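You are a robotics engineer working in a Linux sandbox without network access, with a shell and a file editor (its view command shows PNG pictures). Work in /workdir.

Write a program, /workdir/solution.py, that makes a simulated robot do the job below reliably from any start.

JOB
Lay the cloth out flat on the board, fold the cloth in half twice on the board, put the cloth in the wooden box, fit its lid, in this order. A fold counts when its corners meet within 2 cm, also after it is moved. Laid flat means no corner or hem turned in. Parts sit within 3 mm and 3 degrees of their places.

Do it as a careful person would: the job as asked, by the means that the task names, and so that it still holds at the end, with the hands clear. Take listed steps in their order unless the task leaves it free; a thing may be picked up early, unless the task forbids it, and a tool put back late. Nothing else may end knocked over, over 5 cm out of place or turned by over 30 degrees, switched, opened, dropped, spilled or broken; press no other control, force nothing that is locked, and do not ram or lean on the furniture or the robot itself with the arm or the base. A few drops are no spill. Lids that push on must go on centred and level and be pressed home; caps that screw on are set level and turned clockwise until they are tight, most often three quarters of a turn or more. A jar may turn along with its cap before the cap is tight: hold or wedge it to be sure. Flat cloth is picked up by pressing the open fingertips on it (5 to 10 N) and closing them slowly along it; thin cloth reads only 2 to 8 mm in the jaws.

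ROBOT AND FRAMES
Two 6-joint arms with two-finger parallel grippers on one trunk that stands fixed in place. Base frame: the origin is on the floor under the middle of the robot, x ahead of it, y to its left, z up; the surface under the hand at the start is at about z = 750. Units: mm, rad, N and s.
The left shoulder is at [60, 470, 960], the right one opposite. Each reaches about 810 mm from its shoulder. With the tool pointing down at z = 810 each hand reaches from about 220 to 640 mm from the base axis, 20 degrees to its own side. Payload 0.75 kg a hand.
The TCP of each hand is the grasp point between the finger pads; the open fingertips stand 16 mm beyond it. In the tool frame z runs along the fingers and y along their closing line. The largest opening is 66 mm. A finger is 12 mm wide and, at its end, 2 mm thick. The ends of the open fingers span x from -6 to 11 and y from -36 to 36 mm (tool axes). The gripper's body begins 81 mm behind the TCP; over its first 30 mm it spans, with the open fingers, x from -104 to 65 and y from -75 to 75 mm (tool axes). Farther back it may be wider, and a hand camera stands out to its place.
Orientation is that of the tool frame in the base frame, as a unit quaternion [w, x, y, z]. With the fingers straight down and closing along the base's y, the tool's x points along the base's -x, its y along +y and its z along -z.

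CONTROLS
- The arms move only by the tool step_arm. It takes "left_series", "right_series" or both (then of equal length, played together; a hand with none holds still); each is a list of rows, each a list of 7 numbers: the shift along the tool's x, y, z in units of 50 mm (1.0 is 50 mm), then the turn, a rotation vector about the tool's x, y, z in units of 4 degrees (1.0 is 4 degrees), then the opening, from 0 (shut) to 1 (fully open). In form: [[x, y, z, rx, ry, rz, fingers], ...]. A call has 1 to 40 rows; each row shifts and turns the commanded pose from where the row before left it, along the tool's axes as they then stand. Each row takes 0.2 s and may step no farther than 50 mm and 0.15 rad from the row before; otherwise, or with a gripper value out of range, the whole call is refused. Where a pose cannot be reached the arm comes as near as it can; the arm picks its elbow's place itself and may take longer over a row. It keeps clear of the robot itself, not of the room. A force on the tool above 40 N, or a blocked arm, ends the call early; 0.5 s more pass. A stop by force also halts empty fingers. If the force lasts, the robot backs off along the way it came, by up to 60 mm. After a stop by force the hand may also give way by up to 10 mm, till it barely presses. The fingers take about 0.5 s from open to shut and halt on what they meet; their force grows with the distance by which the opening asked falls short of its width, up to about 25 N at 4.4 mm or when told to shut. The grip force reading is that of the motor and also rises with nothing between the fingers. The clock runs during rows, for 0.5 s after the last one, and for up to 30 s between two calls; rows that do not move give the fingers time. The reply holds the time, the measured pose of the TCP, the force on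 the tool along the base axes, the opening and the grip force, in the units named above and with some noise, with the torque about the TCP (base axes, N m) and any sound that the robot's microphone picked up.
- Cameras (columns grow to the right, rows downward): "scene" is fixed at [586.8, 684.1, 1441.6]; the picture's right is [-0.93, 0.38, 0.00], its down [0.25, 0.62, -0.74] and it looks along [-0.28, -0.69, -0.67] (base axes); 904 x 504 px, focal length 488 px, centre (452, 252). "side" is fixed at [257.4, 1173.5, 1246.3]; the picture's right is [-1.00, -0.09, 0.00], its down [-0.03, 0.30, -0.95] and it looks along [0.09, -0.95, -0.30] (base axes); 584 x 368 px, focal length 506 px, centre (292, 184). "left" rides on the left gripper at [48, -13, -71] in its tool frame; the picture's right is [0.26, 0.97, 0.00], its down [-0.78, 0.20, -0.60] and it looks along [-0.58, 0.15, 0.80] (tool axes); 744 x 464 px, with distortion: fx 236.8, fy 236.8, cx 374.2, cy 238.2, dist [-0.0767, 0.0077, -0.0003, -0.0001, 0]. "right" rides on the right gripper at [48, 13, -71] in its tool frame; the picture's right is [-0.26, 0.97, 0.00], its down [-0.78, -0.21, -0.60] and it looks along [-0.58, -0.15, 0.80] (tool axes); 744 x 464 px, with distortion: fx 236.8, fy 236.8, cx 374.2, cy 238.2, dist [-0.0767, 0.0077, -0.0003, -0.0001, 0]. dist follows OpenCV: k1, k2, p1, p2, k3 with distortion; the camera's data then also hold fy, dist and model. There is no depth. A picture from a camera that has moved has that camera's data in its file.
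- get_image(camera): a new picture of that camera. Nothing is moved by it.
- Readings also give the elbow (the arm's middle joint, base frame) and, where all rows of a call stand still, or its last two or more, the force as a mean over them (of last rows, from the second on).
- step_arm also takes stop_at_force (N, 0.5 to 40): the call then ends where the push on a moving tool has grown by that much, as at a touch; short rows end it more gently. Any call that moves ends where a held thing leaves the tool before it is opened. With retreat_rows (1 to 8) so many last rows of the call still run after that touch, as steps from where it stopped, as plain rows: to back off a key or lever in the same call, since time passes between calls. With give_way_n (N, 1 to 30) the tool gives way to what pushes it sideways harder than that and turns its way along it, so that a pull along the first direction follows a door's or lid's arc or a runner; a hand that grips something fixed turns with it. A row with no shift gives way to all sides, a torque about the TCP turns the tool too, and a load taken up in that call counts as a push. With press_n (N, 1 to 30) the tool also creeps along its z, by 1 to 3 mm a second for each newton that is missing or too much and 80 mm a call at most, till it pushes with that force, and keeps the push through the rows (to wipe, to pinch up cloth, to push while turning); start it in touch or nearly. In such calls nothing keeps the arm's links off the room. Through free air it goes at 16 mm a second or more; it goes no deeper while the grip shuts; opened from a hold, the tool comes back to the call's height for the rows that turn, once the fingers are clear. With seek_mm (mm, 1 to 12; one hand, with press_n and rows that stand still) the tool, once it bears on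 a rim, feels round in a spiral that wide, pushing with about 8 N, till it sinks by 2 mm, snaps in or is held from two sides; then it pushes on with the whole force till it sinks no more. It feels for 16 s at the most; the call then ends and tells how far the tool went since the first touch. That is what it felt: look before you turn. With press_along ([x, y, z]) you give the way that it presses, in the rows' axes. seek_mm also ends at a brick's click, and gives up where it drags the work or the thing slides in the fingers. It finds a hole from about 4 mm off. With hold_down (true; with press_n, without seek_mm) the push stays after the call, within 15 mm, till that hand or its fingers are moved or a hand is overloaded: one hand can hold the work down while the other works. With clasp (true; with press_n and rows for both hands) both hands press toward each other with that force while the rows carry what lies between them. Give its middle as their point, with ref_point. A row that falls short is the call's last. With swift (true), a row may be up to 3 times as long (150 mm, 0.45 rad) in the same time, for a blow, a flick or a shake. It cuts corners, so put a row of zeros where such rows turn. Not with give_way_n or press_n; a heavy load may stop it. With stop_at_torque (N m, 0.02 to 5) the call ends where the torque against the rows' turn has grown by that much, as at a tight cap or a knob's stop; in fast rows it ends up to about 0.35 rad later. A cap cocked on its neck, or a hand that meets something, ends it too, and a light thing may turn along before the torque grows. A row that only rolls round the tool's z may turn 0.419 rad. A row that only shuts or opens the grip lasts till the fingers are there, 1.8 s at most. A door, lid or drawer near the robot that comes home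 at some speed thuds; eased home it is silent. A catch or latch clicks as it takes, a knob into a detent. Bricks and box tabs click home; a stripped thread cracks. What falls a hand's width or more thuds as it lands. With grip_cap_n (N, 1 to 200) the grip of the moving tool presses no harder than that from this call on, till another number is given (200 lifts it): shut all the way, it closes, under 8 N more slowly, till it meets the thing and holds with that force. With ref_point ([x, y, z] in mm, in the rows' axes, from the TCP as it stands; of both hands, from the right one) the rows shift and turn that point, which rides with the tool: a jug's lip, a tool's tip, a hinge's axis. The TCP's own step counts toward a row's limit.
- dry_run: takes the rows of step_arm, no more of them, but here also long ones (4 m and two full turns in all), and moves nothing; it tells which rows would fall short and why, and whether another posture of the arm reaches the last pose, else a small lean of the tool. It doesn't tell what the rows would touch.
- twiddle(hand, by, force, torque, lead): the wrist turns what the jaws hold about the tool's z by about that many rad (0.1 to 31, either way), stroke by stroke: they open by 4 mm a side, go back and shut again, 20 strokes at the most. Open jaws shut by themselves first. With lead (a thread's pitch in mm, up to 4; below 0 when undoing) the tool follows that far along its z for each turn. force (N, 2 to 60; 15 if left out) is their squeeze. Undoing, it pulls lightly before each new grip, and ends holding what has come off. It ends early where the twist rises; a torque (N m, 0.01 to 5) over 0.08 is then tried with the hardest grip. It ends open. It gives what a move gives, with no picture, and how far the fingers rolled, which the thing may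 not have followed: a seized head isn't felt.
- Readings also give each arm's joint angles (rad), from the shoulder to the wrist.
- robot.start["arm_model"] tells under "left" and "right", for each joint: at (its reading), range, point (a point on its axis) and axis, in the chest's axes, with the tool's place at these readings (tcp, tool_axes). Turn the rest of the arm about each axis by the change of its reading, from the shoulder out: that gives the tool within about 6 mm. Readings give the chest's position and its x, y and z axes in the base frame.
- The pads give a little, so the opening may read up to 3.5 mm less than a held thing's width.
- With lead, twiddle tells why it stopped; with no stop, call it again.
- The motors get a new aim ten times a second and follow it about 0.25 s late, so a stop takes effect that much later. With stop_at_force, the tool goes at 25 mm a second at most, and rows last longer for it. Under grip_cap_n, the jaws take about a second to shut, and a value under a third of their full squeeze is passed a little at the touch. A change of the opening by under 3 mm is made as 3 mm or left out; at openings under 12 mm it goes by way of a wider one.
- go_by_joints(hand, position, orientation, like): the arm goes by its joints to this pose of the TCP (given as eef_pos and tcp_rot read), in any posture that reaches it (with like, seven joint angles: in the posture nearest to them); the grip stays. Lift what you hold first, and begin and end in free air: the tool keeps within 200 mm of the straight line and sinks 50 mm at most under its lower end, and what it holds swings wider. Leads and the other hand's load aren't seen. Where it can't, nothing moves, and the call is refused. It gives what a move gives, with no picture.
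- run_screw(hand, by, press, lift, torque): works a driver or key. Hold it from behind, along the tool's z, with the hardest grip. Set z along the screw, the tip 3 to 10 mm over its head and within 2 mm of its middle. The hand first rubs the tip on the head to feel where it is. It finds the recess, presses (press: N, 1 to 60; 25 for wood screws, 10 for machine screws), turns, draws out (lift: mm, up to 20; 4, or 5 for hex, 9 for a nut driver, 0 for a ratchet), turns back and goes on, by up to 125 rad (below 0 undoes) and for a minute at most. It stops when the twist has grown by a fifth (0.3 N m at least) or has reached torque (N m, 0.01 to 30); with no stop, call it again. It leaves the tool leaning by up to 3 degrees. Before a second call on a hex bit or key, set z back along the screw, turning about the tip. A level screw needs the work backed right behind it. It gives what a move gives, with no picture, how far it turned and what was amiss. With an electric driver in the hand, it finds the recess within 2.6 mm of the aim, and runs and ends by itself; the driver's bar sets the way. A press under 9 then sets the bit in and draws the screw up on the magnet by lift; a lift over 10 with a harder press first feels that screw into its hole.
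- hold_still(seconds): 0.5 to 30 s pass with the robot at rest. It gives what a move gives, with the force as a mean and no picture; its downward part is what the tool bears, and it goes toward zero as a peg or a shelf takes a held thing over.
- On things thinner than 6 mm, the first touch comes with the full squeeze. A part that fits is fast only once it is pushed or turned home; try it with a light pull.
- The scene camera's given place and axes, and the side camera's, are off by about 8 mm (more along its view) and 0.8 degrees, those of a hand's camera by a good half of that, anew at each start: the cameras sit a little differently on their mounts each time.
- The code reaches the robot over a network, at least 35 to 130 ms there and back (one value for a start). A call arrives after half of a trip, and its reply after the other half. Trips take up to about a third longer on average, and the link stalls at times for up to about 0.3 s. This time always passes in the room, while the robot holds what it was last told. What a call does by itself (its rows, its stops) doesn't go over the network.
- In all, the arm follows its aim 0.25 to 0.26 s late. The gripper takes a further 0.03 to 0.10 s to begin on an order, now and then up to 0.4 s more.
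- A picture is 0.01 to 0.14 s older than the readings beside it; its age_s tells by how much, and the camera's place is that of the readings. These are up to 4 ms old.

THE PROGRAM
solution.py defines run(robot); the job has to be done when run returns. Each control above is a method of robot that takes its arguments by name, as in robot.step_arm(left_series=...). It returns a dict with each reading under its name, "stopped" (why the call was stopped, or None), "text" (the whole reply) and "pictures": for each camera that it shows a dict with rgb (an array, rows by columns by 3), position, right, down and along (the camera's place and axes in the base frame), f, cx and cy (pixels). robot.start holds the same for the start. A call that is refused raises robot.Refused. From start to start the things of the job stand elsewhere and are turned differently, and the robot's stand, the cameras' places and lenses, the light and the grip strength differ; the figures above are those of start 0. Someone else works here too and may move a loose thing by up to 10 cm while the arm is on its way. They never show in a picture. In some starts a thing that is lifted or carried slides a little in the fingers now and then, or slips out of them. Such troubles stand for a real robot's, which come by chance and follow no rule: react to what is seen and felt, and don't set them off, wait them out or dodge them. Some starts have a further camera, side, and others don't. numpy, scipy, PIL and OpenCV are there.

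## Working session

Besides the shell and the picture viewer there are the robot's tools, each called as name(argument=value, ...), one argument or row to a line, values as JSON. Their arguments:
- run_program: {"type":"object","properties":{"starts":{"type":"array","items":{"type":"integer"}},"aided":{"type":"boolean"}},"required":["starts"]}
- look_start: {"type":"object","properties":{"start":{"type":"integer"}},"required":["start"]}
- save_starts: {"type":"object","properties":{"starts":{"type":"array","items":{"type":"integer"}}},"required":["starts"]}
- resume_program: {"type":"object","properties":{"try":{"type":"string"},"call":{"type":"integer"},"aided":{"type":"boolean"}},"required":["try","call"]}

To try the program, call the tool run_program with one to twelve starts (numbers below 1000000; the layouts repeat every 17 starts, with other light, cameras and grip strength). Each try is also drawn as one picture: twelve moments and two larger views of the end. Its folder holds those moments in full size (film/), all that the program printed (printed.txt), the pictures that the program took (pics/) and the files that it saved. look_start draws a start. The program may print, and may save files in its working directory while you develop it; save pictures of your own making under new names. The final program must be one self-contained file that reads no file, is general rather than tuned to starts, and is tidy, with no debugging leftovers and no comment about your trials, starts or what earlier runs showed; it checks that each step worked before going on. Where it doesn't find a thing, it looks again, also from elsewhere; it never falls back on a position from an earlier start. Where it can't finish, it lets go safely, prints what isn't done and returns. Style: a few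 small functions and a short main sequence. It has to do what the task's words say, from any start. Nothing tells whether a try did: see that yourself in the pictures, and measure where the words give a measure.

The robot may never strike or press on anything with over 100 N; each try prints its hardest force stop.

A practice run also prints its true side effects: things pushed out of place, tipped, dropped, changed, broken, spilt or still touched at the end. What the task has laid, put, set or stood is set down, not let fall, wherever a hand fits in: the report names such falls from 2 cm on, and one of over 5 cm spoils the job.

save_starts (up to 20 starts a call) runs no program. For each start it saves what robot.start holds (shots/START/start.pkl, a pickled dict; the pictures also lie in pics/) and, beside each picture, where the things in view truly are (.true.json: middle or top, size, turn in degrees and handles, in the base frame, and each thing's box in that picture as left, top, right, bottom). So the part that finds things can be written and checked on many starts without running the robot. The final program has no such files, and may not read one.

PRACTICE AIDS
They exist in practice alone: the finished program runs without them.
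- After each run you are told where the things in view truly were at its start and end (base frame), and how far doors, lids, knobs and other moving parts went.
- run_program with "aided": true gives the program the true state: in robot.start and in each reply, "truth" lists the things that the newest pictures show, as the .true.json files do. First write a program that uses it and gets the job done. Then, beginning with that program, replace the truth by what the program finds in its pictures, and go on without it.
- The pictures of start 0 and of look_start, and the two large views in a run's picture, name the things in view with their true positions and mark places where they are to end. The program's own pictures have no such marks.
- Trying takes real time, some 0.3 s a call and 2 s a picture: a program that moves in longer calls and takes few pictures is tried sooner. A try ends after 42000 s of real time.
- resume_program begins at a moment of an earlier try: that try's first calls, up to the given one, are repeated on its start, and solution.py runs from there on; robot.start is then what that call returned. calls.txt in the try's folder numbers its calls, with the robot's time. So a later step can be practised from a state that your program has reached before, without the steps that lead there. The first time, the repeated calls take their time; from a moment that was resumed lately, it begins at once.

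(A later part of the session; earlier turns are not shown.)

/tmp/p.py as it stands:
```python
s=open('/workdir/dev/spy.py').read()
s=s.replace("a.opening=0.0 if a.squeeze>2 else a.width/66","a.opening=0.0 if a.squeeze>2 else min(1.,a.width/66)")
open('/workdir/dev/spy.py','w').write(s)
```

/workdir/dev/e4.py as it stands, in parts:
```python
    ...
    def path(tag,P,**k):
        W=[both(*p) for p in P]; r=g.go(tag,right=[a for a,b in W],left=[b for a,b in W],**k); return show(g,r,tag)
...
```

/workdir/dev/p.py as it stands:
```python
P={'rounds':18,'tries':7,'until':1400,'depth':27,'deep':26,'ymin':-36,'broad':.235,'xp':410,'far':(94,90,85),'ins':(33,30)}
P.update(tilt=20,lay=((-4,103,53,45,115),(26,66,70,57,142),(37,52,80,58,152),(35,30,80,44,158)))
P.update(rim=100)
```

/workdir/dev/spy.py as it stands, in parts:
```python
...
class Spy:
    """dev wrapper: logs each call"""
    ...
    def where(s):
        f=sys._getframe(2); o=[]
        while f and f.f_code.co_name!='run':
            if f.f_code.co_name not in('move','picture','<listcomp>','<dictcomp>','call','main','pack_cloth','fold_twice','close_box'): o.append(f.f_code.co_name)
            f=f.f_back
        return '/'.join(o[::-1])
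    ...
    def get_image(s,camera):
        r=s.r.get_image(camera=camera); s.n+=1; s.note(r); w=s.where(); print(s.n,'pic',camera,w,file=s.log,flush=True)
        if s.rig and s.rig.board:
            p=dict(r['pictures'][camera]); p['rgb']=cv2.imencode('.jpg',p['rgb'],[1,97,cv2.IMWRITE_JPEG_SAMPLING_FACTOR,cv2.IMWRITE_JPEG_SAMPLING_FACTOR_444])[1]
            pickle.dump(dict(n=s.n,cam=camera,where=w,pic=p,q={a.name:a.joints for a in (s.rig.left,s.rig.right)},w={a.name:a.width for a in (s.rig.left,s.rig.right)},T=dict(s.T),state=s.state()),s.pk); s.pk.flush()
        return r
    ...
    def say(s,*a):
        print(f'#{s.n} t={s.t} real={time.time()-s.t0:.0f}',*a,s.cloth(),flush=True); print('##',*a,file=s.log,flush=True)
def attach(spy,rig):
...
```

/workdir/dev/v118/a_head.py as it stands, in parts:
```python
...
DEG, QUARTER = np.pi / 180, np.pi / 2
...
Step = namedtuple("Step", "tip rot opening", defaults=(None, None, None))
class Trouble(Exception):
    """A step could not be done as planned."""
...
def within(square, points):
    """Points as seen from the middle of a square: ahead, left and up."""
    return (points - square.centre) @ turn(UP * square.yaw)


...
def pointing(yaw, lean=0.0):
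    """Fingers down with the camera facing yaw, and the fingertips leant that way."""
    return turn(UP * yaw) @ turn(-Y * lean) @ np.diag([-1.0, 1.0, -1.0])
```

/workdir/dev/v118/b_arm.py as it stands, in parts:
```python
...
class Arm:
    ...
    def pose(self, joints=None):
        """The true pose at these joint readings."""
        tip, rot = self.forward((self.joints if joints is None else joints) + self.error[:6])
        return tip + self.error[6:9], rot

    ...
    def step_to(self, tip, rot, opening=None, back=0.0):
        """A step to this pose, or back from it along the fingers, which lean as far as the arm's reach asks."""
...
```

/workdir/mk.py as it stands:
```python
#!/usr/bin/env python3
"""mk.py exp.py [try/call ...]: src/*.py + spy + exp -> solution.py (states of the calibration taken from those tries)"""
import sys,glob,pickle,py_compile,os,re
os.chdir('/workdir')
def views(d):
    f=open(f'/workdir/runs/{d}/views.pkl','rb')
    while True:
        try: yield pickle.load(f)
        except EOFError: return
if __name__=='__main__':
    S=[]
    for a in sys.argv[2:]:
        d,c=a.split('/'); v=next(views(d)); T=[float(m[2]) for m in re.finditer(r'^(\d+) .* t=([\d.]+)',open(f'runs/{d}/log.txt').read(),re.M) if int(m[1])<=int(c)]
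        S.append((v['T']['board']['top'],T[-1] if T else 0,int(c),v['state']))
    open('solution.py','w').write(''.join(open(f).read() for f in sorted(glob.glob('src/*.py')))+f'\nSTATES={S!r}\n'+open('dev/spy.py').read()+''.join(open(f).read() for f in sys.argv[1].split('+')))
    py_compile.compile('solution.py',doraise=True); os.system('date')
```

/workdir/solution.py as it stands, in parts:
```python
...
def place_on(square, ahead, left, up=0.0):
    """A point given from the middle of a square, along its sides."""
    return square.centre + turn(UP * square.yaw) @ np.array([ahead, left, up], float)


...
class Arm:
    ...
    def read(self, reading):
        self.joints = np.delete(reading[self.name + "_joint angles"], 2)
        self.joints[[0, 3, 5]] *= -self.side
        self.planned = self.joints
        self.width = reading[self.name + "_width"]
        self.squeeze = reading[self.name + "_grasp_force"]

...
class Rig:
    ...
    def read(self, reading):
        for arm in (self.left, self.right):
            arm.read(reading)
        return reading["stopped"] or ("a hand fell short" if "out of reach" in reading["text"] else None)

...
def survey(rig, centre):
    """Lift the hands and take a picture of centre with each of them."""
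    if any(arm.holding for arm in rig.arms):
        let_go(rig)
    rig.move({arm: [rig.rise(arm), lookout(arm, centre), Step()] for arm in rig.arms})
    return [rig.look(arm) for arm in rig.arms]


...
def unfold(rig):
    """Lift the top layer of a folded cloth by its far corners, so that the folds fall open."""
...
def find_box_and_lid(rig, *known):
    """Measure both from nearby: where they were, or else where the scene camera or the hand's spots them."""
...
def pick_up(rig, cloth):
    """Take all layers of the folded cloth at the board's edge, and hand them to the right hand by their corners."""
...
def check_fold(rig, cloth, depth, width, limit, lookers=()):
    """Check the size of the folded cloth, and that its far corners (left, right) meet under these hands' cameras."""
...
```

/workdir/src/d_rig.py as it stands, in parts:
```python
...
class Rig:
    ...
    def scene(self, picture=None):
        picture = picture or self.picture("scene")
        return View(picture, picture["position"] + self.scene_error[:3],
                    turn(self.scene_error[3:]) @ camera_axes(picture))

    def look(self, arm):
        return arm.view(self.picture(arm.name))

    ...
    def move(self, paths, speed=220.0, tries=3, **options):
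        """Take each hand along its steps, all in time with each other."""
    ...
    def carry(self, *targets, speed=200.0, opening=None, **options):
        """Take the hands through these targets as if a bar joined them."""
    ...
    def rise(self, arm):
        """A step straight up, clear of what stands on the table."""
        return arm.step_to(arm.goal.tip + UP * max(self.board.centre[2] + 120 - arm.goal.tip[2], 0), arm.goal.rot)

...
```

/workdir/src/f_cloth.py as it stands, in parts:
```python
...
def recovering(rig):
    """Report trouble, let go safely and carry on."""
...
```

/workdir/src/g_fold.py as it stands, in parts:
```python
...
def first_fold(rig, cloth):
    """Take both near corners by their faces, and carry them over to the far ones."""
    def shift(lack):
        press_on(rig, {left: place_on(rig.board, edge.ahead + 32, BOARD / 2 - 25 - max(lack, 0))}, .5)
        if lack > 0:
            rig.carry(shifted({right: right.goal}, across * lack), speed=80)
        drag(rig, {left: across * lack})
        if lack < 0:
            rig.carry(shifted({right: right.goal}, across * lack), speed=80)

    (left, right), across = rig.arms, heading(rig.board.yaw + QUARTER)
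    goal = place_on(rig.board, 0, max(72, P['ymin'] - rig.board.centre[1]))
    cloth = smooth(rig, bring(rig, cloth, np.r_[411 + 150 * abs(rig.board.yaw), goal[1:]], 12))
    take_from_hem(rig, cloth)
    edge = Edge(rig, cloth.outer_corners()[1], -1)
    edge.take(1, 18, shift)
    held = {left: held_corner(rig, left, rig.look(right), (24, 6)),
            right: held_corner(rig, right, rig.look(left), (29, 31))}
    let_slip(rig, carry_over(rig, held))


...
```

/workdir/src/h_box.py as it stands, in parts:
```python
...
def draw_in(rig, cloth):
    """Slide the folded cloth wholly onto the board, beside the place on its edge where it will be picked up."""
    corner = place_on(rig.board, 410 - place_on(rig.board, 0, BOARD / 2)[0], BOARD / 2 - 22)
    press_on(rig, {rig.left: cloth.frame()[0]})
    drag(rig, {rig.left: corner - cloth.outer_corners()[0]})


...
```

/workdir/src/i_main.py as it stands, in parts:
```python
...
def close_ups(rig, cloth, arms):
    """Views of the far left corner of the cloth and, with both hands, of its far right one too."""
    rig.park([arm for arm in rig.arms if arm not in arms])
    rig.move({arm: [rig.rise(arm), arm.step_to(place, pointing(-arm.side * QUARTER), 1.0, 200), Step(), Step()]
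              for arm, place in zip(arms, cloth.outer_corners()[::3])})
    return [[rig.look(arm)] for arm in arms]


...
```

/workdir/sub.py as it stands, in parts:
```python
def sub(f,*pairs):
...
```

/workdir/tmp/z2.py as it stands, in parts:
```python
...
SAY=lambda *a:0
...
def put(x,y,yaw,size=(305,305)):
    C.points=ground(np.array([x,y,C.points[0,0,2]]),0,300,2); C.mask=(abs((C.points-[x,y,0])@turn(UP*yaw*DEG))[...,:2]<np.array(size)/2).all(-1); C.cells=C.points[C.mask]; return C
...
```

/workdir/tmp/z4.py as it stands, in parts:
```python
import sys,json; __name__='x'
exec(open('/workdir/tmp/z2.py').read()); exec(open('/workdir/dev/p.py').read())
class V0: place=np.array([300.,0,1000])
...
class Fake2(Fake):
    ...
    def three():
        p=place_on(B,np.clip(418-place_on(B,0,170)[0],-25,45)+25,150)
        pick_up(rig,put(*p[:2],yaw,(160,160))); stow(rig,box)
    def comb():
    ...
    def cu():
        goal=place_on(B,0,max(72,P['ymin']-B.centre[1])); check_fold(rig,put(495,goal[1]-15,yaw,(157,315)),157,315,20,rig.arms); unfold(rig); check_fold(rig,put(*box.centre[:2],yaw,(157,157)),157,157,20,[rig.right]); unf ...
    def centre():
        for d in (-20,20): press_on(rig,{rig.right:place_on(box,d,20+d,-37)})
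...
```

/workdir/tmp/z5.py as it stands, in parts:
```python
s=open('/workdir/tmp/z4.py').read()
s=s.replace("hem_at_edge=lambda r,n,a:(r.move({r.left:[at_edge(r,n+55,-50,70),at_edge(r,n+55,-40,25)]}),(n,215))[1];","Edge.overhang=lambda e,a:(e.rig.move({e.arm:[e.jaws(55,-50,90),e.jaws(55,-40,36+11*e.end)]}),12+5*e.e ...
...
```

```bash
cd /workdir && cat > tmp/ed.py <<'E'
import sys; sys.path.insert(0,'/workdir')
from sub import sub
sub('src/g_fold.py',"P['ymin']","-36")
sub('dev/spy.py',"if s.rig and s.rig.board:","if s.rig and 'find_board' not in w:","'fold_twice','close_box'","'fold_twice','close_box','put_in_box'")
sub('tmp/z4.py',"check_fold(rig,put(495,goal[1]-15,yaw,(157,315)),157,315,20,rig.arms); unfold(rig); check_fold(rig,put(*box.centre[:2],yaw,(157,157)),157,157,20,[rig.right]); unfold(rig)",
 "close_ups(rig,put(495,goal[1]-15,yaw,(157,315)),rig.arms); unfold(rig); put(*box.centre[:2],yaw,(157,157)); unfold(rig)",
 "pick_up(rig,put(*p[:2],yaw,(160,160)))","draw_in(rig,put(*p[:2],yaw,(160,160))); p=place_on(B,410-place_on(B,0,210)[0]-80,108); close_ups(rig,put(*p[:2],yaw,(160,160)),[rig.left]); survey(rig,p); pick_up(rig,C)")
E
python tmp/ed.py; cat > dev/e20.py <<'E'
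_run,_Rig=run,Rig
def run(robot):
    global Rig
    spy=Spy(robot); Rig=lambda r:attach(spy,_Rig(spy))
    try: _run(spy)
    except Exception: import traceback; spy.say(traceback.format_exc()[-700:])
    spy.say('end'); print(' '*3000)
E
cat > fin.py <<'E'
#!/usr/bin/env python3
"""build the final solution.py from src (dev lines stripped)"""
import glob,re,os,py_compile
os.chdir('/workdir')
s=''.join(open(f).read() for f in sorted(glob.glob('src/*.py')))
s=''.join(l for l in s.splitlines(True) if not re.search(r'SAY\(|SystemError|rig\.robot\.(both|say|inspect|t|corners|nearest|in_hand|offsets)\b',l))
open('solution.py','w').write(s); py_compile.compile('solution.py',doraise=True); print(len(s.splitlines()),'lines'); os.system('date')
E
chmod +x fin.py; cat > dev/e41.py <<'E'
def pack_cloth(rig):
    SAY('board',rig.board.centre-rig.robot.T['board']['top'],rig.robot.T['board']['top'])
    return find_box_and_lid(rig)
E
python tmp/z4.py 2>&1 | grep -E 'UNRE|one|two|three|Err|comb |rot |cu |centre| s[0-3] |File' | grep -v 'DO ' | cut -c1-220; ./mk.py dev/p.py+dev/e20.py+dev/e41.py
```

```text
    s3 a hand does not reach the place that it needs ['stretch_hem:', 'press_on:'] 
    s3 a hand does not reach the place that it needs ['stretch_hem:', 'press_on:'] 
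    s3 a hand does not reach the place that it needs ['stretch_hem:', 'press_on:'] 
    s3 a hand does not reach the place that it needs ['stretch_hem:', 'press_on:'] 
    s3 a hand does not reach the place that it needs ['stretch_hem:', 'press_on:'] 
    s3 a hand does not reach the place that it needs ['stretch_hem:', 'press_on:'] 
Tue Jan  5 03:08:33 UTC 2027
```

run_program(
  starts=[200,201,202,203,204,205,206,207,208,209,210,211],
  aided=true,
)

```text
start 200: the program ran to its end; ended at 106 s after 61 calls; force stops 0; side effects: none; picture: runs/119_start200/film.png
truly, at the start (base frame, mm): cloth middle [390.0, 260.0, 760.0], its own corners [[354.0, 322.0, 743.0], [307.0, 257.0, 749.0], [493.0, 251.0, 743.0], [411.0, 340.0, 744.0]], 24% lying open; board top [402.0, -98.0, 748.0], turned -87.0 degrees; cloth box top [328.0, -451.0, 748.0], turned -87.0 degrees; wooden lid middle [594.0, -450.0, 764.0], turned -84.0 degrees; wooden box middle [328.0, -451.0, 764.0], turned -87.0 degrees
truly, at the end (base frame, mm): cloth middle [390.0, 260.0, 760.0], its own corners [[354.0, 322.0, 743.0], [307.0, 257.0, 749.0], [493.0, 251.0, 743.0], [411.0, 340.0, 744.0]], 24% lying open; board top [402.0, -98.0, 748.0], turned -87.0 degrees; wooden lid middle [327.0, -453.0, 802.0], turned -87.0 degrees; wooden box middle [328.0, -452.0, 764.0], turned -87.0 degrees

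start 201: the program ran to its end; ended at 104 s after 61 calls; force stops 1, the hardest at 40 N; side effects: none; picture: runs/119_start201/film.png
truly, at the start (base frame, mm): cloth middle [447.0, 299.0, 764.0], its own corners [[394.0, 377.0, 748.0], [351.0, 290.0, 754.0], [552.0, 300.0, 748.0], [452.0, 386.0, 749.0]], 26% lying open; board top [450.0, -93.0, 753.0], turned -93.0 degrees; cloth box top [342.0, -438.0, 753.0], turned -93.0 degrees; wooden lid middle [626.0, -522.0, 769.0], turned -92.0 degrees; wooden box middle [342.0, -438.0, 769.0], turned -93.0 degrees; sage jar middle [806.0, -267.0, 794.0], turned -90.0 degrees; cassia jar middle [821.0, -356.0, 802.0], turned -112.0 degrees
truly, at the end (base frame, mm): cloth middle [447.0, 299.0, 764.0], its own corners [[394.0, 377.0, 748.0], [351.0, 290.0, 754.0], [552.0, 300.0, 748.0], [452.0, 386.0, 749.0]], 26% lying open; board top [450.0, -93.0, 753.0], turned -93.0 degrees; cloth box top [346.0, -436.0, 753.0], turned -93.0 degrees; wooden lid middle [347.0, -435.0, 807.0], turned -93.0 degrees; wooden box middle [346.0, -436.0, 769.0], turned -93.0 degrees

start 202: the program ran to its end; ended at 354 s after 163 calls; force stops 3, the hardest at 45 N; side effects: none; picture: runs/119_start202/film.png
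truly, at the start (base frame, mm): cloth middle [402.0, 185.0, 756.0], its own corners [[368.0, 258.0, 739.0], [312.0, 191.0, 748.0], [514.0, 163.0, 739.0], [408.0, 263.0, 740.0]], 25% lying open; board top [374.0, -134.0, 744.0], turned -94.0 degrees; cloth box top [259.0, -471.0, 744.0], turned -95.0 degrees; wooden lid middle [501.0, -541.0, 760.0], turned -176.0 degrees; wooden box middle [259.0, -471.0, 760.0], turned -95.0 degrees
truly, at the end (base frame, mm): cloth middle [402.0, 185.0, 756.0], its own corners [[368.0, 258.0, 739.0], [312.0, 191.0, 748.0], [514.0, 163.0, 739.0], [408.0, 263.0, 740.0]], 25% lying open; board top [374.0, -134.0, 744.0], turned -94.0 degrees; cloth box top [260.0, -472.0, 744.0], turned -96.0 degrees; wooden lid middle [521.0, -551.0, 760.0], turned -162.0 degrees; wooden box middle [260.0, -472.0, 760.0], turned -96.0 degrees

start 203: the program ran to its end; ended at 112 s after 61 calls; force stops 0; side effects: none; picture: runs/119_start203/film.png
truly, at the start (base frame, mm): cloth middle [297.0, 347.0, 755.0], its own corners [[271.0, 459.0, 739.0], [210.0, 374.0, 747.0], [396.0, 288.0, 739.0], [329.0, 429.0, 739.0]], 28% lying open; board top [384.0, -2.0, 744.0], turned -84.0 degrees; cloth box top [331.0, -359.0, 744.0], turned -84.0 degrees; wooden lid middle [613.0, -424.0, 760.0], turned -168.0 degrees; wooden box middle [331.0, -359.0, 761.0], turned -84.0 degrees
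truly, at the end (base frame, mm): cloth middle [297.0, 347.0, 755.0], its own corners [[271.0, 459.0, 739.0], [210.0, 374.0, 747.0], [396.0, 288.0, 739.0], [329.0, 429.0, 739.0]], 28% lying open; board top [384.0, -2.0, 744.0], turned -84.0 degrees; cloth box top [330.0, -360.0, 744.0], turned -84.0 degrees; wooden lid middle [329.0, -361.0, 798.0], turned -174.0 degrees; wooden box middle [330.0, -360.0, 761.0], turned -84.0 degrees

start 204: the program ran to its end; ended at 109 s after 61 calls; force stops 0; side effects: none; picture: runs/119_start204/film.png
truly, at the start (base frame, mm): cloth middle [456.0, 279.0, 759.0], its own corners [[426.0, 346.0, 740.0], [372.0, 281.0, 746.0], [552.0, 269.0, 740.0], [464.0, 349.0, 741.0]], 23% lying open; board top [398.0, -69.0, 745.0], turned -91.0 degrees; cloth box top [301.0, -417.0, 745.0], turned -91.0 degrees; wooden lid middle [562.0, -417.0, 761.0], turned -73.0 degrees; wooden box middle [301.0, -417.0, 761.0], turned -91.0 degrees
truly, at the end (base frame, mm): cloth middle [456.0, 279.0, 759.0], its own corners [[426.0, 346.0, 740.0], [372.0, 281.0, 746.0], [552.0, 269.0, 740.0], [464.0, 349.0, 741.0]], 23% lying open; board top [398.0, -69.0, 745.0], turned -91.0 degrees; cloth box top [302.0, -416.0, 745.0], turned -91.0 degrees; wooden lid middle [303.0, -416.0, 799.0], turned -91.0 degrees; wooden box middle [302.0, -416.0, 761.0], turned -91.0 degrees

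start 205: the program ran to its end; ended at 109 s after 61 calls; force stops 0; side effects: none; picture: runs/119_start205/film.png
truly, at the start (base frame, mm): cloth middle [467.0, 290.0, 764.0], its own corners [[428.0, 353.0, 747.0], [372.0, 285.0, 757.0], [579.0, 273.0, 747.0], [468.0, 366.0, 748.0]], 26% lying open; board top [436.0, -49.0, 752.0], turned -91.0 degrees; cloth box top [339.0, -397.0, 752.0], turned -91.0 degrees; wooden lid middle [606.0, -396.0, 768.0], turned 99.0 degrees; wooden box middle [339.0, -397.0, 769.0], turned -91.0 degrees
truly, at the end (base frame, mm): cloth middle [467.0, 290.0, 764.0], its own corners [[428.0, 353.0, 747.0], [372.0, 285.0, 757.0], [579.0, 273.0, 747.0], [468.0, 366.0, 748.0]], 26% lying open; board top [436.0, -49.0, 752.0], turned -91.0 degrees; cloth box top [342.0, -395.0, 752.0], turned -91.0 degrees; wooden lid middle [343.0, -394.0, 806.0], turned 89.0 degrees; wooden box middle [342.0, -395.0, 769.0], turned -91.0 degrees

start 206: the program ran to its end; ended at 133 s after 77 calls; force stops 0; side effects: none; picture: runs/119_start206/film.png
truly, at the start (base frame, mm): cloth middle [427.0, 351.0, 757.0], its own corners [[405.0, 417.0, 736.0], [342.0, 364.0, 743.0], [535.0, 308.0, 736.0], [442.0, 409.0, 736.0]], 22% lying open; board top [421.0, -32.0, 741.0], turned -91.0 degrees; cloth box top [324.0, -381.0, 741.0], turned -91.0 degrees; wooden lid middle [600.0, -383.0, 757.0], turned -117.0 degrees; wooden box middle [324.0, -381.0, 757.0], turned -91.0 degrees
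truly, at the end (base frame, mm): cloth middle [427.0, 351.0, 757.0], its own corners [[405.0, 417.0, 736.0], [342.0, 364.0, 743.0], [535.0, 308.0, 736.0], [442.0, 409.0, 736.0]], 22% lying open; board top [421.0, -32.0, 741.0], turned -91.0 degrees; cloth box top [324.0, -379.0, 741.0], turned -91.0 degrees; wooden lid middle [324.0, -378.0, 795.0], turned -91.0 degrees; wooden box middle [324.0, -379.0, 757.0], turned -91.0 degrees

start 207: the program ran to its end; ended at 124 s after 62 calls; force stops 0; side effects: none; picture: runs/119_start207/film.png
truly, at the start (base frame, mm): cloth middle [487.0, 199.0, 756.0], its own corners [[453.0, 255.0, 735.0], [396.0, 208.0, 745.0], [607.0, 171.0, 735.0], [484.0, 267.0, 737.0]], 25% lying open; board top [454.0, -141.0, 740.0], turned -91.0 degrees; cloth box top [360.0, -490.0, 740.0], turned -91.0 degrees; wooden lid middle [607.0, -522.0, 756.0], turned 91.0 degrees; wooden box middle [360.0, -490.0, 757.0], turned -91.0 degrees
truly, at the end (base frame, mm): cloth middle [487.0, 199.0, 756.0], its own corners [[453.0, 255.0, 735.0], [396.0, 208.0, 745.0], [607.0, 171.0, 735.0], [484.0, 267.0, 737.0]], 25% lying open; board top [454.0, -141.0, 740.0], turned -91.0 degrees; wooden lid middle [370.0, -485.0, 794.0], turned 90.0 degrees; wooden box middle [369.0, -486.0, 757.0], turned -90.0 degrees

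start 208: the program ran to its end; ended at 127 s after 62 calls; force stops 0; side effects: none; picture: runs/119_start208/film.png
truly, at the start (base frame, mm): cloth middle [409.0, 194.0, 753.0], its own corners [[400.0, 283.0, 735.0], [322.0, 231.0, 741.0], [507.0, 133.0, 736.0], [450.0, 264.0, 735.0]], 26% lying open; board top [431.0, -148.0, 740.0], turned -92.0 degrees; cloth box top [327.0, -494.0, 740.0], turned -92.0 degrees; wooden lid middle [596.0, -528.0, 756.0], turned -107.0 degrees; wooden box middle [327.0, -494.0, 756.0], turned -92.0 degrees
truly, at the end (base frame, mm): cloth middle [409.0, 194.0, 753.0], its own corners [[400.0, 283.0, 735.0], [322.0, 231.0, 741.0], [507.0, 133.0, 736.0], [450.0, 264.0, 735.0]], 26% lying open; board top [431.0, -148.0, 740.0], turned -92.0 degrees; wooden lid middle [327.0, -496.0, 794.0], turned -91.0 degrees; wooden box middle [326.0, -495.0, 756.0], turned -91.0 degrees

start 209: the program ran to its end; ended at 105 s after 61 calls; force stops 0; side effects: none; picture: runs/119_start209/film.png
truly, at the start (base frame, mm): cloth middle [425.0, 282.0, 758.0], its own corners [[371.0, 321.0, 743.0], [341.0, 250.0, 745.0], [534.0, 302.0, 743.0], [398.0, 356.0, 745.0]], 24% lying open; board top [431.0, -74.0, 748.0], turned -85.0 degrees; cloth box top [370.0, -430.0, 748.0], turned -85.0 degrees; wooden lid middle [656.0, -426.0, 764.0], turned 100.0 degrees; wooden box middle [370.0, -430.0, 764.0], turned -85.0 degrees
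truly, at the end (base frame, mm): cloth middle [425.0, 282.0, 758.0], its own corners [[371.0, 321.0, 743.0], [341.0, 250.0, 745.0], [534.0, 302.0, 743.0], [398.0, 356.0, 745.0]], 24% lying open; board top [431.0, -74.0, 748.0], turned -85.0 degrees; wooden lid middle [368.0, -432.0, 802.0], turned 95.0 degrees; wooden box middle [369.0, -431.0, 764.0], turned -85.0 degrees

start 210: the program ran to its end; ended at 204 s after 92 calls; force stops 1, the hardest at 40 N; side effects: none; picture: runs/119_start210/film.png
truly, at the start (base frame, mm): cloth middle [356.0, 301.0, 765.0], its own corners [[332.0, 369.0, 745.0], [271.0, 315.0, 756.0], [458.0, 265.0, 745.0], [373.0, 369.0, 748.0]], 23% lying open; board top [438.0, -94.0, 750.0], turned -84.0 degrees; cloth box top [384.0, -451.0, 750.0], turned -84.0 degrees; wooden lid middle [663.0, -408.0, 766.0], turned -90.0 degrees; wooden box middle [384.0, -451.0, 766.0], turned -84.0 degrees
truly, at the end (base frame, mm): cloth middle [356.0, 301.0, 765.0], its own corners [[332.0, 369.0, 745.0], [271.0, 315.0, 756.0], [458.0, 265.0, 745.0], [373.0, 369.0, 748.0]], 23% lying open; board top [438.0, -94.0, 750.0], turned -84.0 degrees; wooden lid middle [371.0, -453.0, 804.0], turned -80.0 degrees; wooden box middle [372.0, -454.0, 766.0], turned -80.0 degrees

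start 211: the program ran to its end; ended at 106 s after 61 calls; force stops 1, the hardest at 40 N; side effects: none; picture: runs/119_start211/film.png
truly, at the start (base frame, mm): cloth middle [371.0, 246.0, 753.0], its own corners [[356.0, 308.0, 735.0], [291.0, 278.0, 742.0], [467.0, 190.0, 736.0], [412.0, 317.0, 737.0]], 25% lying open; board top [419.0, -116.0, 740.0], turned -90.0 degrees; cloth box top [327.0, -466.0, 740.0], turned -90.0 degrees; wooden lid middle [582.0, -520.0, 756.0], turned 93.0 degrees; wooden box middle [327.0, -466.0, 757.0], turned -90.0 degrees
truly, at the end (base frame, mm): cloth middle [371.0, 246.0, 753.0], its own corners [[356.0, 308.0, 735.0], [291.0, 278.0, 742.0], [467.0, 190.0, 736.0], [412.0, 317.0, 737.0]], 25% lying open; board top [419.0, -116.0, 740.0], turned -90.0 degrees; wooden lid middle [330.0, -463.0, 794.0], turned 90.0 degrees; wooden box middle [330.0, -463.0, 757.0], turned -90.0 degrees
```

```bash
cd /workdir; for s in 202 210 207 208 206 201 211; do echo == $s; sed -E 's/ \[\[.*//; s/real=[0-9]+//' runs/119_start$s/printed.txt | grep -v '^ *$' | grep -v ' fit ' | cut -c1-110; done; for d in runs/*_start32 runs/*_start49 runs/*_start15; do python - $d <<'E'
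import sys; sys.path.insert(0,'/workdir'); import mk
try:
    T=next(mk.views(sys.argv[1][5:]))['T']; print(sys.argv[1],T['board']['top'],T['wooden box']['centre'])
except Exception as e: pass
E
done 2>/dev/null | sort -u -k2 | head
```

```text
== 202
#19 t=18.3  board [  2.6 -12.9  -6.1] [374.0, -134.0, 744.0]
the box or its lid is not where it was seen
#65 t=117.2  lid at [13.7  1.9 16. ] 54.8
#68 t=124.9  lid at [18.4  4.  12.8] 51.6
#71 t=135.9  TROUBLE [66.0, 26.5]
the lid did not go home
#95 t=178.3  lid at [13.3 -0.5 14.3] 52.7
#98 t=200.6  lid at [ 7.   3.1 11.9] 50.3
#101 t=211.9  TROUBLE [66.0, 26.5]
the lid did not go home
#125 t=256.0  lid at [13.6 -0.  17.7] 56.8
#128 t=262.4  lid at [12.7  0.4 11.4] 50.5
#131 t=273.3  TROUBLE [66.0, 26.5]
the lid did not go home
#155 t=316.0  lid at [13.1  0.3 14.8] 53.0
#158 t=338.3  lid at [ 8.5  0.3 11.4] 49.6
#161 t=349.8  TROUBLE [66.0, 26.8]
the lid did not go home
The job is not done: the lid is not on
#163 t=353.6  end
== 210
#19 t=17.1  board [3.6 0.6 1.2] [438.0, -94.0, 750.0]
#57 t=101.3  lid at [ 0.6 -0.4  6.2] 45.7
#60 t=122.2  lid at [ 7.  -1.3  4.7] 44.2
#63 t=133.5  TROUBLE [66.0, 26.7]
the lid did not go home
#87 t=177.5  lid at [-1.4  0.6  7.3] 47.4
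#90 t=199.8  lid at [-5.4  7.4  1.8] 41.9
#92 t=203.6  end
== 207
#19 t=16.7  board [-1.  -2.   0.9] [454.0, -141.0, 740.0]
#57 t=98.0  lid at [-0.9 -0.7  4.6] 42.5
#60 t=120.2  lid at [ 7.1 -2.5  0.9] 38.8
#62 t=123.6  end
== 208
#19 t=16.7  board [-0.8 -0.6 -1.1] [431.0, -148.0, 740.0]
#57 t=101.6  lid at [-1.6 -0.5  6.5] 42.1
#60 t=123.8  lid at [-9.8  7.1  2.9] 38.5
#62 t=127.4  end
== 206
#19 t=16.4  board [-2.4 -0.1 -2.7] [421.0, -32.0, 741.0]
#49 t=81.7  TROUBLE [65.9, 65.9]
the lid has moved
#73 t=123.9  lid at [0.2 0.2 2.5] 42.0
#75 t=129.3  lid at [-0.  -0.4  0.6] 40.1
#77 t=132.7  end
== 201
#19 t=16.4  board [-3.4  0.4 -0.3] [450.0, -93.0, 753.0]
#57 t=96.2  lid at [ 1.  -0.9 -0.6] 37.0
#59 t=100.2  lid at [ 0.9 -3.3 -0.5] 37.1
#61 t=103.8  end
== 211
#19 t=17.0  board [-2.2 -1.8 -1.7] [419.0, -116.0, 740.0]
#57 t=98.2  lid at [-1.5 -0.3 -0.2] 39.8
#59 t=102.3  lid at [-2.  -1.8  0. ] 40.1
#61 t=105.9  end
runs/050_start15 [374.0, -134.0, 738.0] [258.0, -473.0, 755.0]
runs/113_start32 [374.0, -134.0, 742.0] [259.0, -473.0, 759.0]
runs/118_start49 [374.0, -134.0, 742.0] [260.0, -473.0, 758.0]
```

View /workdir/runs/119_start202/film.png

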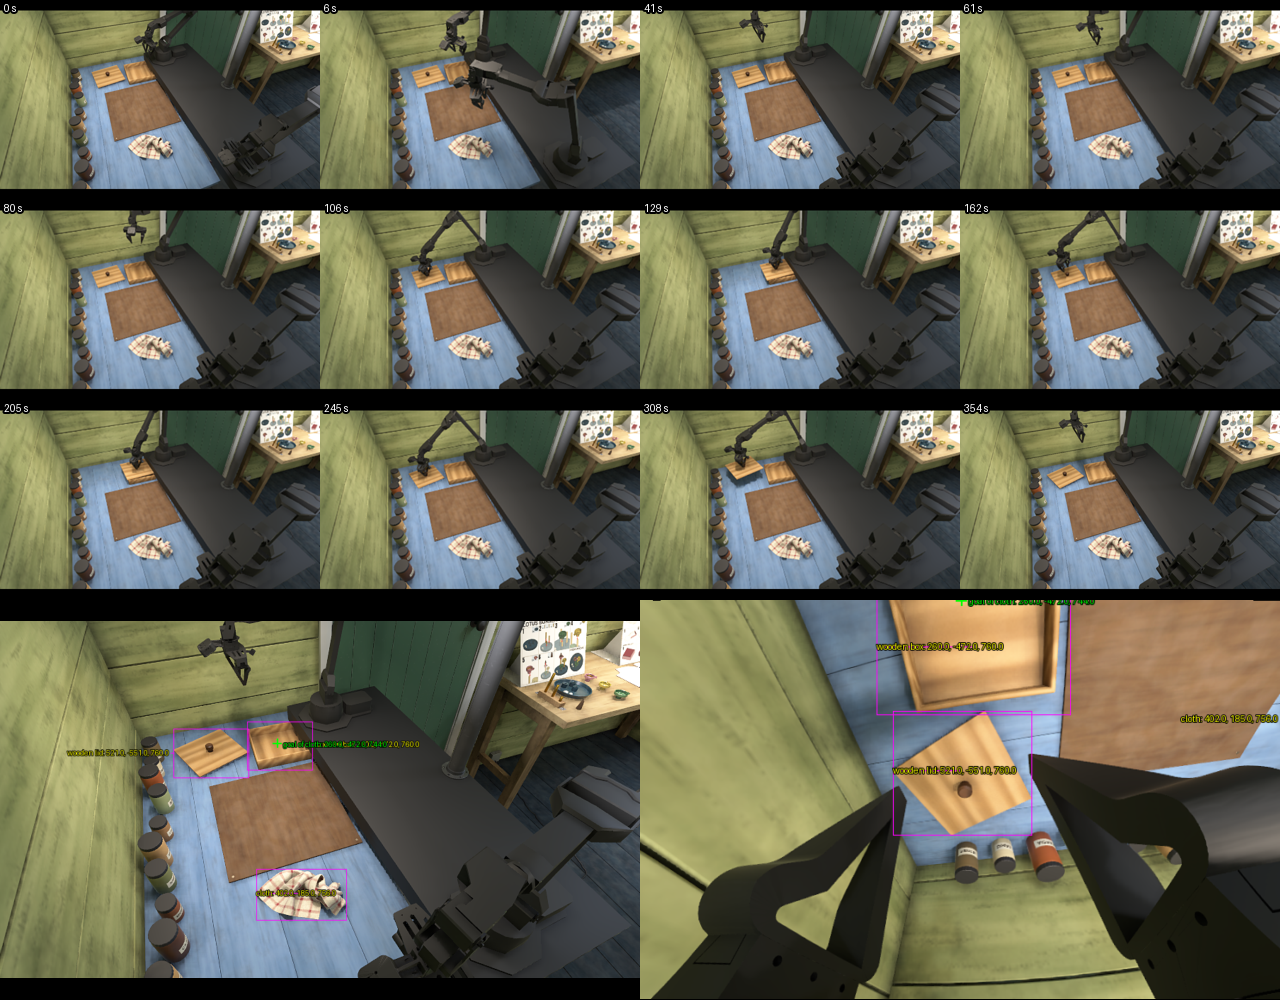

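```bash
cd /workdir && ls -d runs/11[45]_*; ls dev | tr '\n' ' '; for d in runs/115_start*; do echo $d; grep -v ' pic ' $d/log.txt | grep -A2 -iE 'pull|draw|free' | grep -v '^--' | cut -c1-170 | head -40; done
```

```text
runs/114_start32
runs/115_start2
air.py base.py bk.py bkv.py e1.py e10.py e11.py e12.py e13.py e14.py e15.py e16.py e17.py e18.py e19.py e2.py e20.py e21.py e22.py e23.py e24.py e25.py e26.py e27.py e28.py e3.py e30.py e31.py e32.py e33.py e34.py e35.py e36.py e37.py e38.py e4.py e40.py e41.py e42.py e5.py e6.py e7.py e8.py e9.py f1.py f2.py f2_tent.py fake.py hem.py kin.py off.py old_carryover.py old_esight.py old_fcloth.py old_fcloth2.py old_fcloth3.py old_gfold.py old_gfold2.py old_gfold3.py p.py prim.py spy.py v054 v066 v070 v080 v090 v091 v098 v106 v110 v113 v116 v118 vis.py runs/115_start2
```

```bash
cd /workdir && ls runs/119_start202/pics | head -30 | tr '\n' ' '; python - <<'E'
import cv2,glob,numpy as np
F=sorted(glob.glob('/workdir/runs/119_start202/pics/*right.png'))
ims=[cv2.imread(f) for f in F[1:7]]
cv2.imwrite('/workdir/tmp/a.png',cv2.resize(np.vstack([np.hstack(ims[:3]),np.hstack(ims[3:])]),None,fx=.75,fy=.75,interpolation=cv2.INTER_AREA))
E
```

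```text
000_left.json 000_left.png 000_right.json 000_right.png 000_scene.json 000_scene.png 000_side.json 000_side.png 001_scene.json 001_scene.png 002_scene.json 002_scene.png 007_left.json 007_left.png 008_right.json 008_right.png 010_left.json 010_left.png 011_right.json 011_right.png 014_left.json 014_left.png 015_right.json 015_right.png 017_left.json 017_left.png 018_right.json 018_right.png 021_left.json 021_left.png 
```

View /workdir/tmp/a.png

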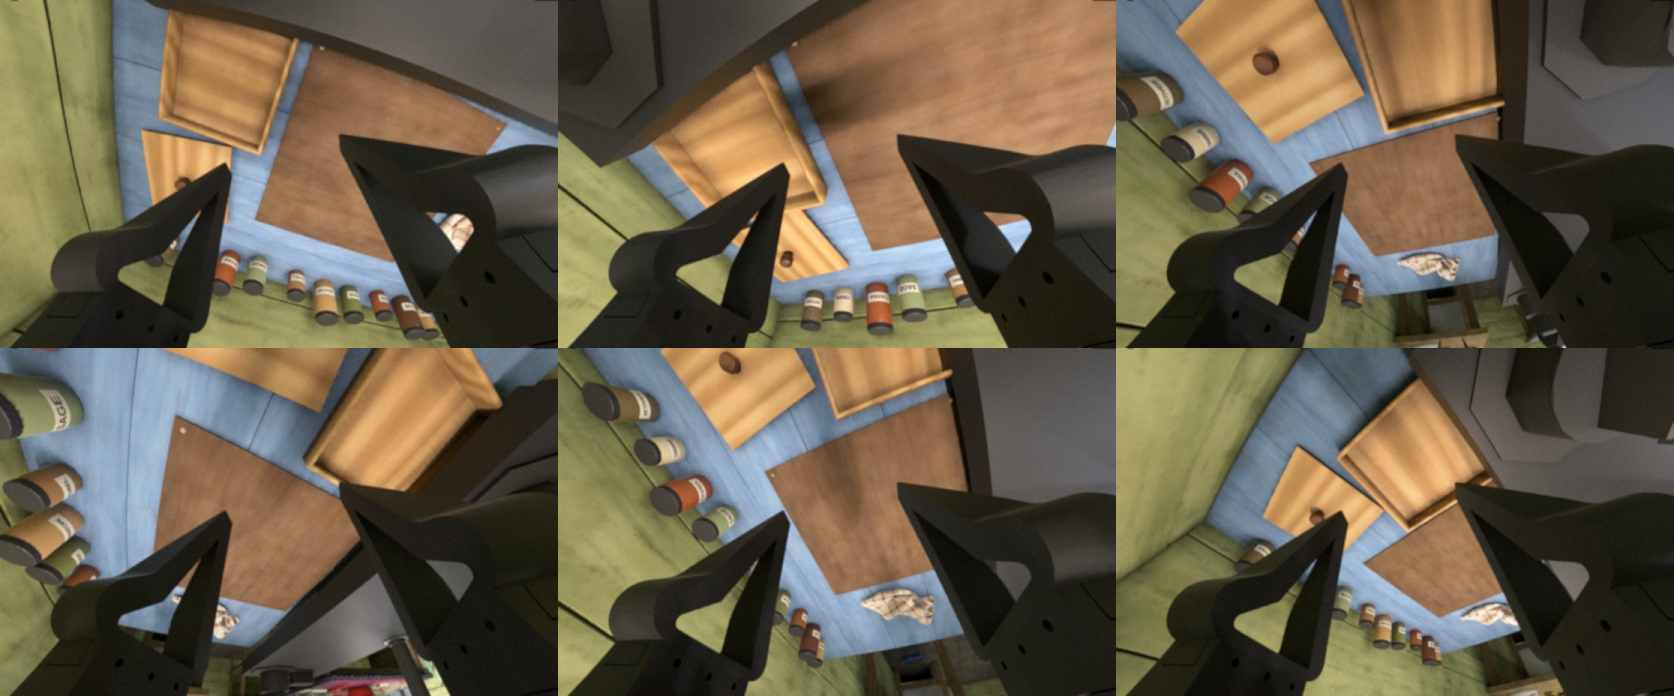

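```bash
cd /workdir && cat dev/e42.py; grep -v ' pic ' runs/114_start32/log.txt | sed -n '/^4[0-9] /,$p' | grep -v cloth | cut -c1-150 | head -50
```

```text
def run(robot):
    spy=Spy(robot); rig=attach(spy,Rig(spy))
    try:
        cloth=find_cloth(rig,work_place(rig)); lies_flat(cloth)
        def slide(rig,cloth,y):
            start=Square(*cloth.frame()[:2]); now=within(rig.board,start.centre)[1]; arm=rig.left if y>now else rig.right
            press_on(rig,{arm:place_on(start,0,arm.side*70)}); drag(rig,{arm:heading(rig.board.yaw+QUARTER)*(y-now)})
        for y in (-70,160,0):
            cloth=attempt(rig,slide,cloth,y)
    except Exception: import traceback; spy.say(traceback.format_exc()[-700:])
    print(' '*3000)
```

```bash
cd /workdir && grep -v ' pic ' runs/114_start32/log.txt | grep -v 'cloth \[' | cut -c1-150 | sed -n 14,50p; tail -5 runs/114_start32/printed.txt | cut -c1-200
```

```text
13  calibrate t=14.3 
     l [506.5 135.4 935.9] e=[ 1.1 -0.1 -0.1] F=[-13.1, 9.2, -3.8] w=65.9 g=0.0 lean=5 tilt=0.1 face=-136
     r [ 449.5 -403.   936.1] e=[ 0.5 -1.5  0.1] F=[-7.0, -0.5, -0.6] w=65.9 g=0.2 lean=5 tilt=-0.3 face=124
16  calibrate t=17.0 
     l [ 448.1   70.  1035.6] e=[-0.3 -1.2 -0.4] F=[11.0, -11.8, 5.1] w=65.9 g=0.1 lean=6 tilt=9.6 face=-85
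     r [ 405.7 -327.1 1035.9] e=[-0.8 -0.5 -0.1] F=[1.2, 1.1, -1.5] w=65.9 g=0.0 lean=-5 tilt=-0.1 face=74
19  find_box_and_lid/park t=33.8 
     l [ 361.   528.8 1029.9] e=[ 1.  -1.2 -0.1] F=[6.9, 1.7, 1.7] w=65.9 g=0.1 lean=-0 tilt=-0.1 face=-0
20  find_box_and_lid/guesses/park t=37.1 
     l [ 360.8  529.4 1029.6] e=[ 0.8 -0.6 -0.4] F=[1.1, 0.9, -0.5] w=65.9 g=0.0 lean=0 tilt=-0.0 face=0
     r [ 359.2 -530.3 1028.9] e=[-0.8 -0.3 -1.1] F=[7.4, -0.7, 2.1] w=65.9 g=0.0 lean=0 tilt=-0.0 face=0
22  find_box_and_lid/look_down t=40.2 
     r [ 267.9 -474.8 1006.6] e=[-0.4 -1.3 -0.7] F=[5.8, -0.7, 2.6] w=65.9 g=0.0 lean=0 tilt=-0.2 face=60
24  find_box_and_lid/look_down t=43.1 
     r [ 267.4 -474.4 1006. ] e=[-0.9 -0.9 -1.3] F=[-2.0, 0.0, -1.6] w=65.9 g=0.1 lean=0 tilt=0.1 face=-0
26  find_box_and_lid/look_down t=45.9 
     r [ 267.5 -474.4 1006.6] e=[-0.8 -0.9 -0.7] F=[-2.4, 0.4, -2.6] w=65.9 g=0.1 lean=-0 tilt=0.1 face=-60
## fit [-0.2 -0.4 -1.8 -0. ] 154 [ 263.2 -483.2  773.7] -6.1
28  find_box_and_lid/look_down t=50.8 
     r [ 503.3 -551.5  975.7] e=[-0.1 -0.2 -0.6] F=[-8.3, 1.7, -1.0] w=65.9 g=0.1 lean=0 tilt=-0.2 face=60
30  find_box_and_lid/look_down t=53.6 
     r [ 503.  -552.3  976.3] e=[-0.4 -1.  -0. ] F=[-1.8, 1.3, -1.5] w=65.9 g=0.1 lean=0 tilt=-0.1 face=-0
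32  find_box_and_lid/look_down t=56.5 
     r [ 502.7 -551.8  976.3] e=[-0.7 -0.5 -0. ] F=[-4.2, 0.6, -1.6] w=65.9 g=0.0 lean=-0 tilt=0.1 face=-60
## fit [-0.  -0.1 -3.1  0.7] 205 [ 502.2 -552.7  740.2] 3.6
34  clear_of_robot t=59.6 
     r [ 323.  -489.9  805. ] e=[ 0.1 -0.3  1.2] F=[1.2, -0.2, 3.3] w=65.9 g=0.0 lean=0 tilt=0.1 face=-6
35  clear_of_robot/carry t=62.3 stopped in row 11 (right hand): the force on the tool passed its limit at 50 N (the readings are from after the stop);
     r [ 344.5 -491.8  756.2] e=[ -9.9   1.2 -57.6] F=[1.6, -0.9, 3.3] w=65.9 g=0.0 lean=-3 tilt=-0.0 face=-6
## t
    rig.carry(*({arm: Step(place_on(box, ahead, 0, up), rot)} for ahead, up in (
    ~~~~~~~~~^^^^^^^^^^^^^^^^^^^^^^^^^^^^^^^^^^^^^^^^^^^^^^^^^^^^^^^^^^^^^^^^^^^
        (70, -18), (97 + lack, -18), (70 + lack, -18), (70 + lack, 40))), speed=50)
        ^^^^^^^^^^^^^^^^^^^^^^^^^^^^^^^^^^^^^^^^^^^^^^^^^^^^^^^^^^^^^^^^^^^^^^^^^^^
  File "solution.py", line 433, in carry
    self.move(paths, speed, **options)
    ~~~~~~~~~^^^^^^^^^^^^^^^^^^^^^^^^^
  File "solution.py", line 413, in move
    raise Trouble(stopped)
<run_path>.Trouble: stopped in row 11 (right hand): the force on the tool passed its limit at 50 N (the readings are from after the stop); the commanded pose is now the measured one
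 [[368, 258, 737], [312, 191, 746], [514, 163, 737], [408, 263, 738]] open=0.25 top=803.0
                                                                                                                                                                                                        
```

```bash
cd /workdir && cat > dev/e43.py <<'E'
def pack_cloth(rig):
    box,lid=find_box_and_lid(rig); arm=rig.right
    def st(tag):
        rig.look(arm); rig.scene(); t=rig.robot.T['wooden box']; SAY(tag,t['centre'],t['yaw'],within(box,arm.pose()[0]))
    st('start')
    for a,b,yaw in (((70,62),(112,62),0),((75,-62),(117,-62),0),((70,62),(70,112),90),((70,-62),(70,-118),90),((75,-62),(122,-62),0)):
        rot=pointing(box.yaw+yaw*DEG)
        with recovering(rig):
            rig.move({arm:[rig.rise(arm),arm.step_to(place_on(box,*a,60),rot,.1)]})
            rig.carry({arm:Step(place_on(box,*a,-14),rot)},speed=60)
            rig.carry({arm:Step(place_on(box,*b,-14),rot)},speed=20)
        st((a,b))
    raise Trouble('x')
E
./mk.py dev/p.py+dev/e20.py+dev/e43.py
```

```text
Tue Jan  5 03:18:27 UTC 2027
```

run_program(
  starts=[15,202],
  aided=true,
)

```text
start 15: the program ran to its end; ended at 110 s after 68 calls; force stops 3, the hardest at 43 N; side effects: none; picture: runs/120_start15/film.png
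truly, at the start (base frame, mm): cloth middle [402.0, 184.0, 750.0], its own corners [[368.0, 258.0, 733.0], [312.0, 191.0, 742.0], [514.0, 163.0, 733.0], [408.0, 263.0, 734.0]], 25% lying open; board top [374.0, -134.0, 738.0], turned -94.0 degrees; cloth box top [258.0, -473.0, 738.0], turned -94.0 degrees; wooden lid middle [501.0, -542.0, 754.0], turned -176.0 degrees; wooden box middle [258.0, -473.0, 755.0], turned -94.0 degrees
truly, at the end (base frame, mm): cloth middle [402.0, 184.0, 750.0], its own corners [[368.0, 258.0, 733.0], [312.0, 191.0, 742.0], [514.0, 163.0, 733.0], [408.0, 263.0, 734.0]], 25% lying open; board top [374.0, -134.0, 738.0], turned -94.0 degrees; cloth box top [258.0, -473.0, 738.0], turned -94.0 degrees; wooden lid middle [501.0, -542.0, 754.0], turned -176.0 degrees; wooden box middle [258.0, -473.0, 755.0], turned -94.0 degrees

start 202: the program ran to its end; ended at 112 s after 68 calls; force stops 3, the hardest at 42 N; side effects: none; picture: runs/120_start202/film.png
truly, at the start (base frame, mm): cloth middle [402.0, 185.0, 756.0], its own corners [[368.0, 258.0, 739.0], [312.0, 191.0, 748.0], [514.0, 163.0, 739.0], [408.0, 263.0, 740.0]], 25% lying open; board top [374.0, -134.0, 744.0], turned -94.0 degrees; cloth box top [259.0, -471.0, 744.0], turned -95.0 degrees; wooden lid middle [501.0, -541.0, 760.0], turned -176.0 degrees; wooden box middle [259.0, -471.0, 760.0], turned -95.0 degrees
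truly, at the end (base frame, mm): cloth middle [402.0, 185.0, 756.0], its own corners [[368.0, 258.0, 739.0], [312.0, 191.0, 748.0], [514.0, 163.0, 739.0], [408.0, 263.0, 740.0]], 25% lying open; board top [374.0, -134.0, 744.0], turned -94.0 degrees; cloth box top [259.0, -471.0, 744.0], turned -95.0 degrees; wooden lid middle [501.0, -541.0, 760.0], turned -176.0 degrees; wooden box middle [259.0, -471.0, 760.0], turned -95.0 degrees
```

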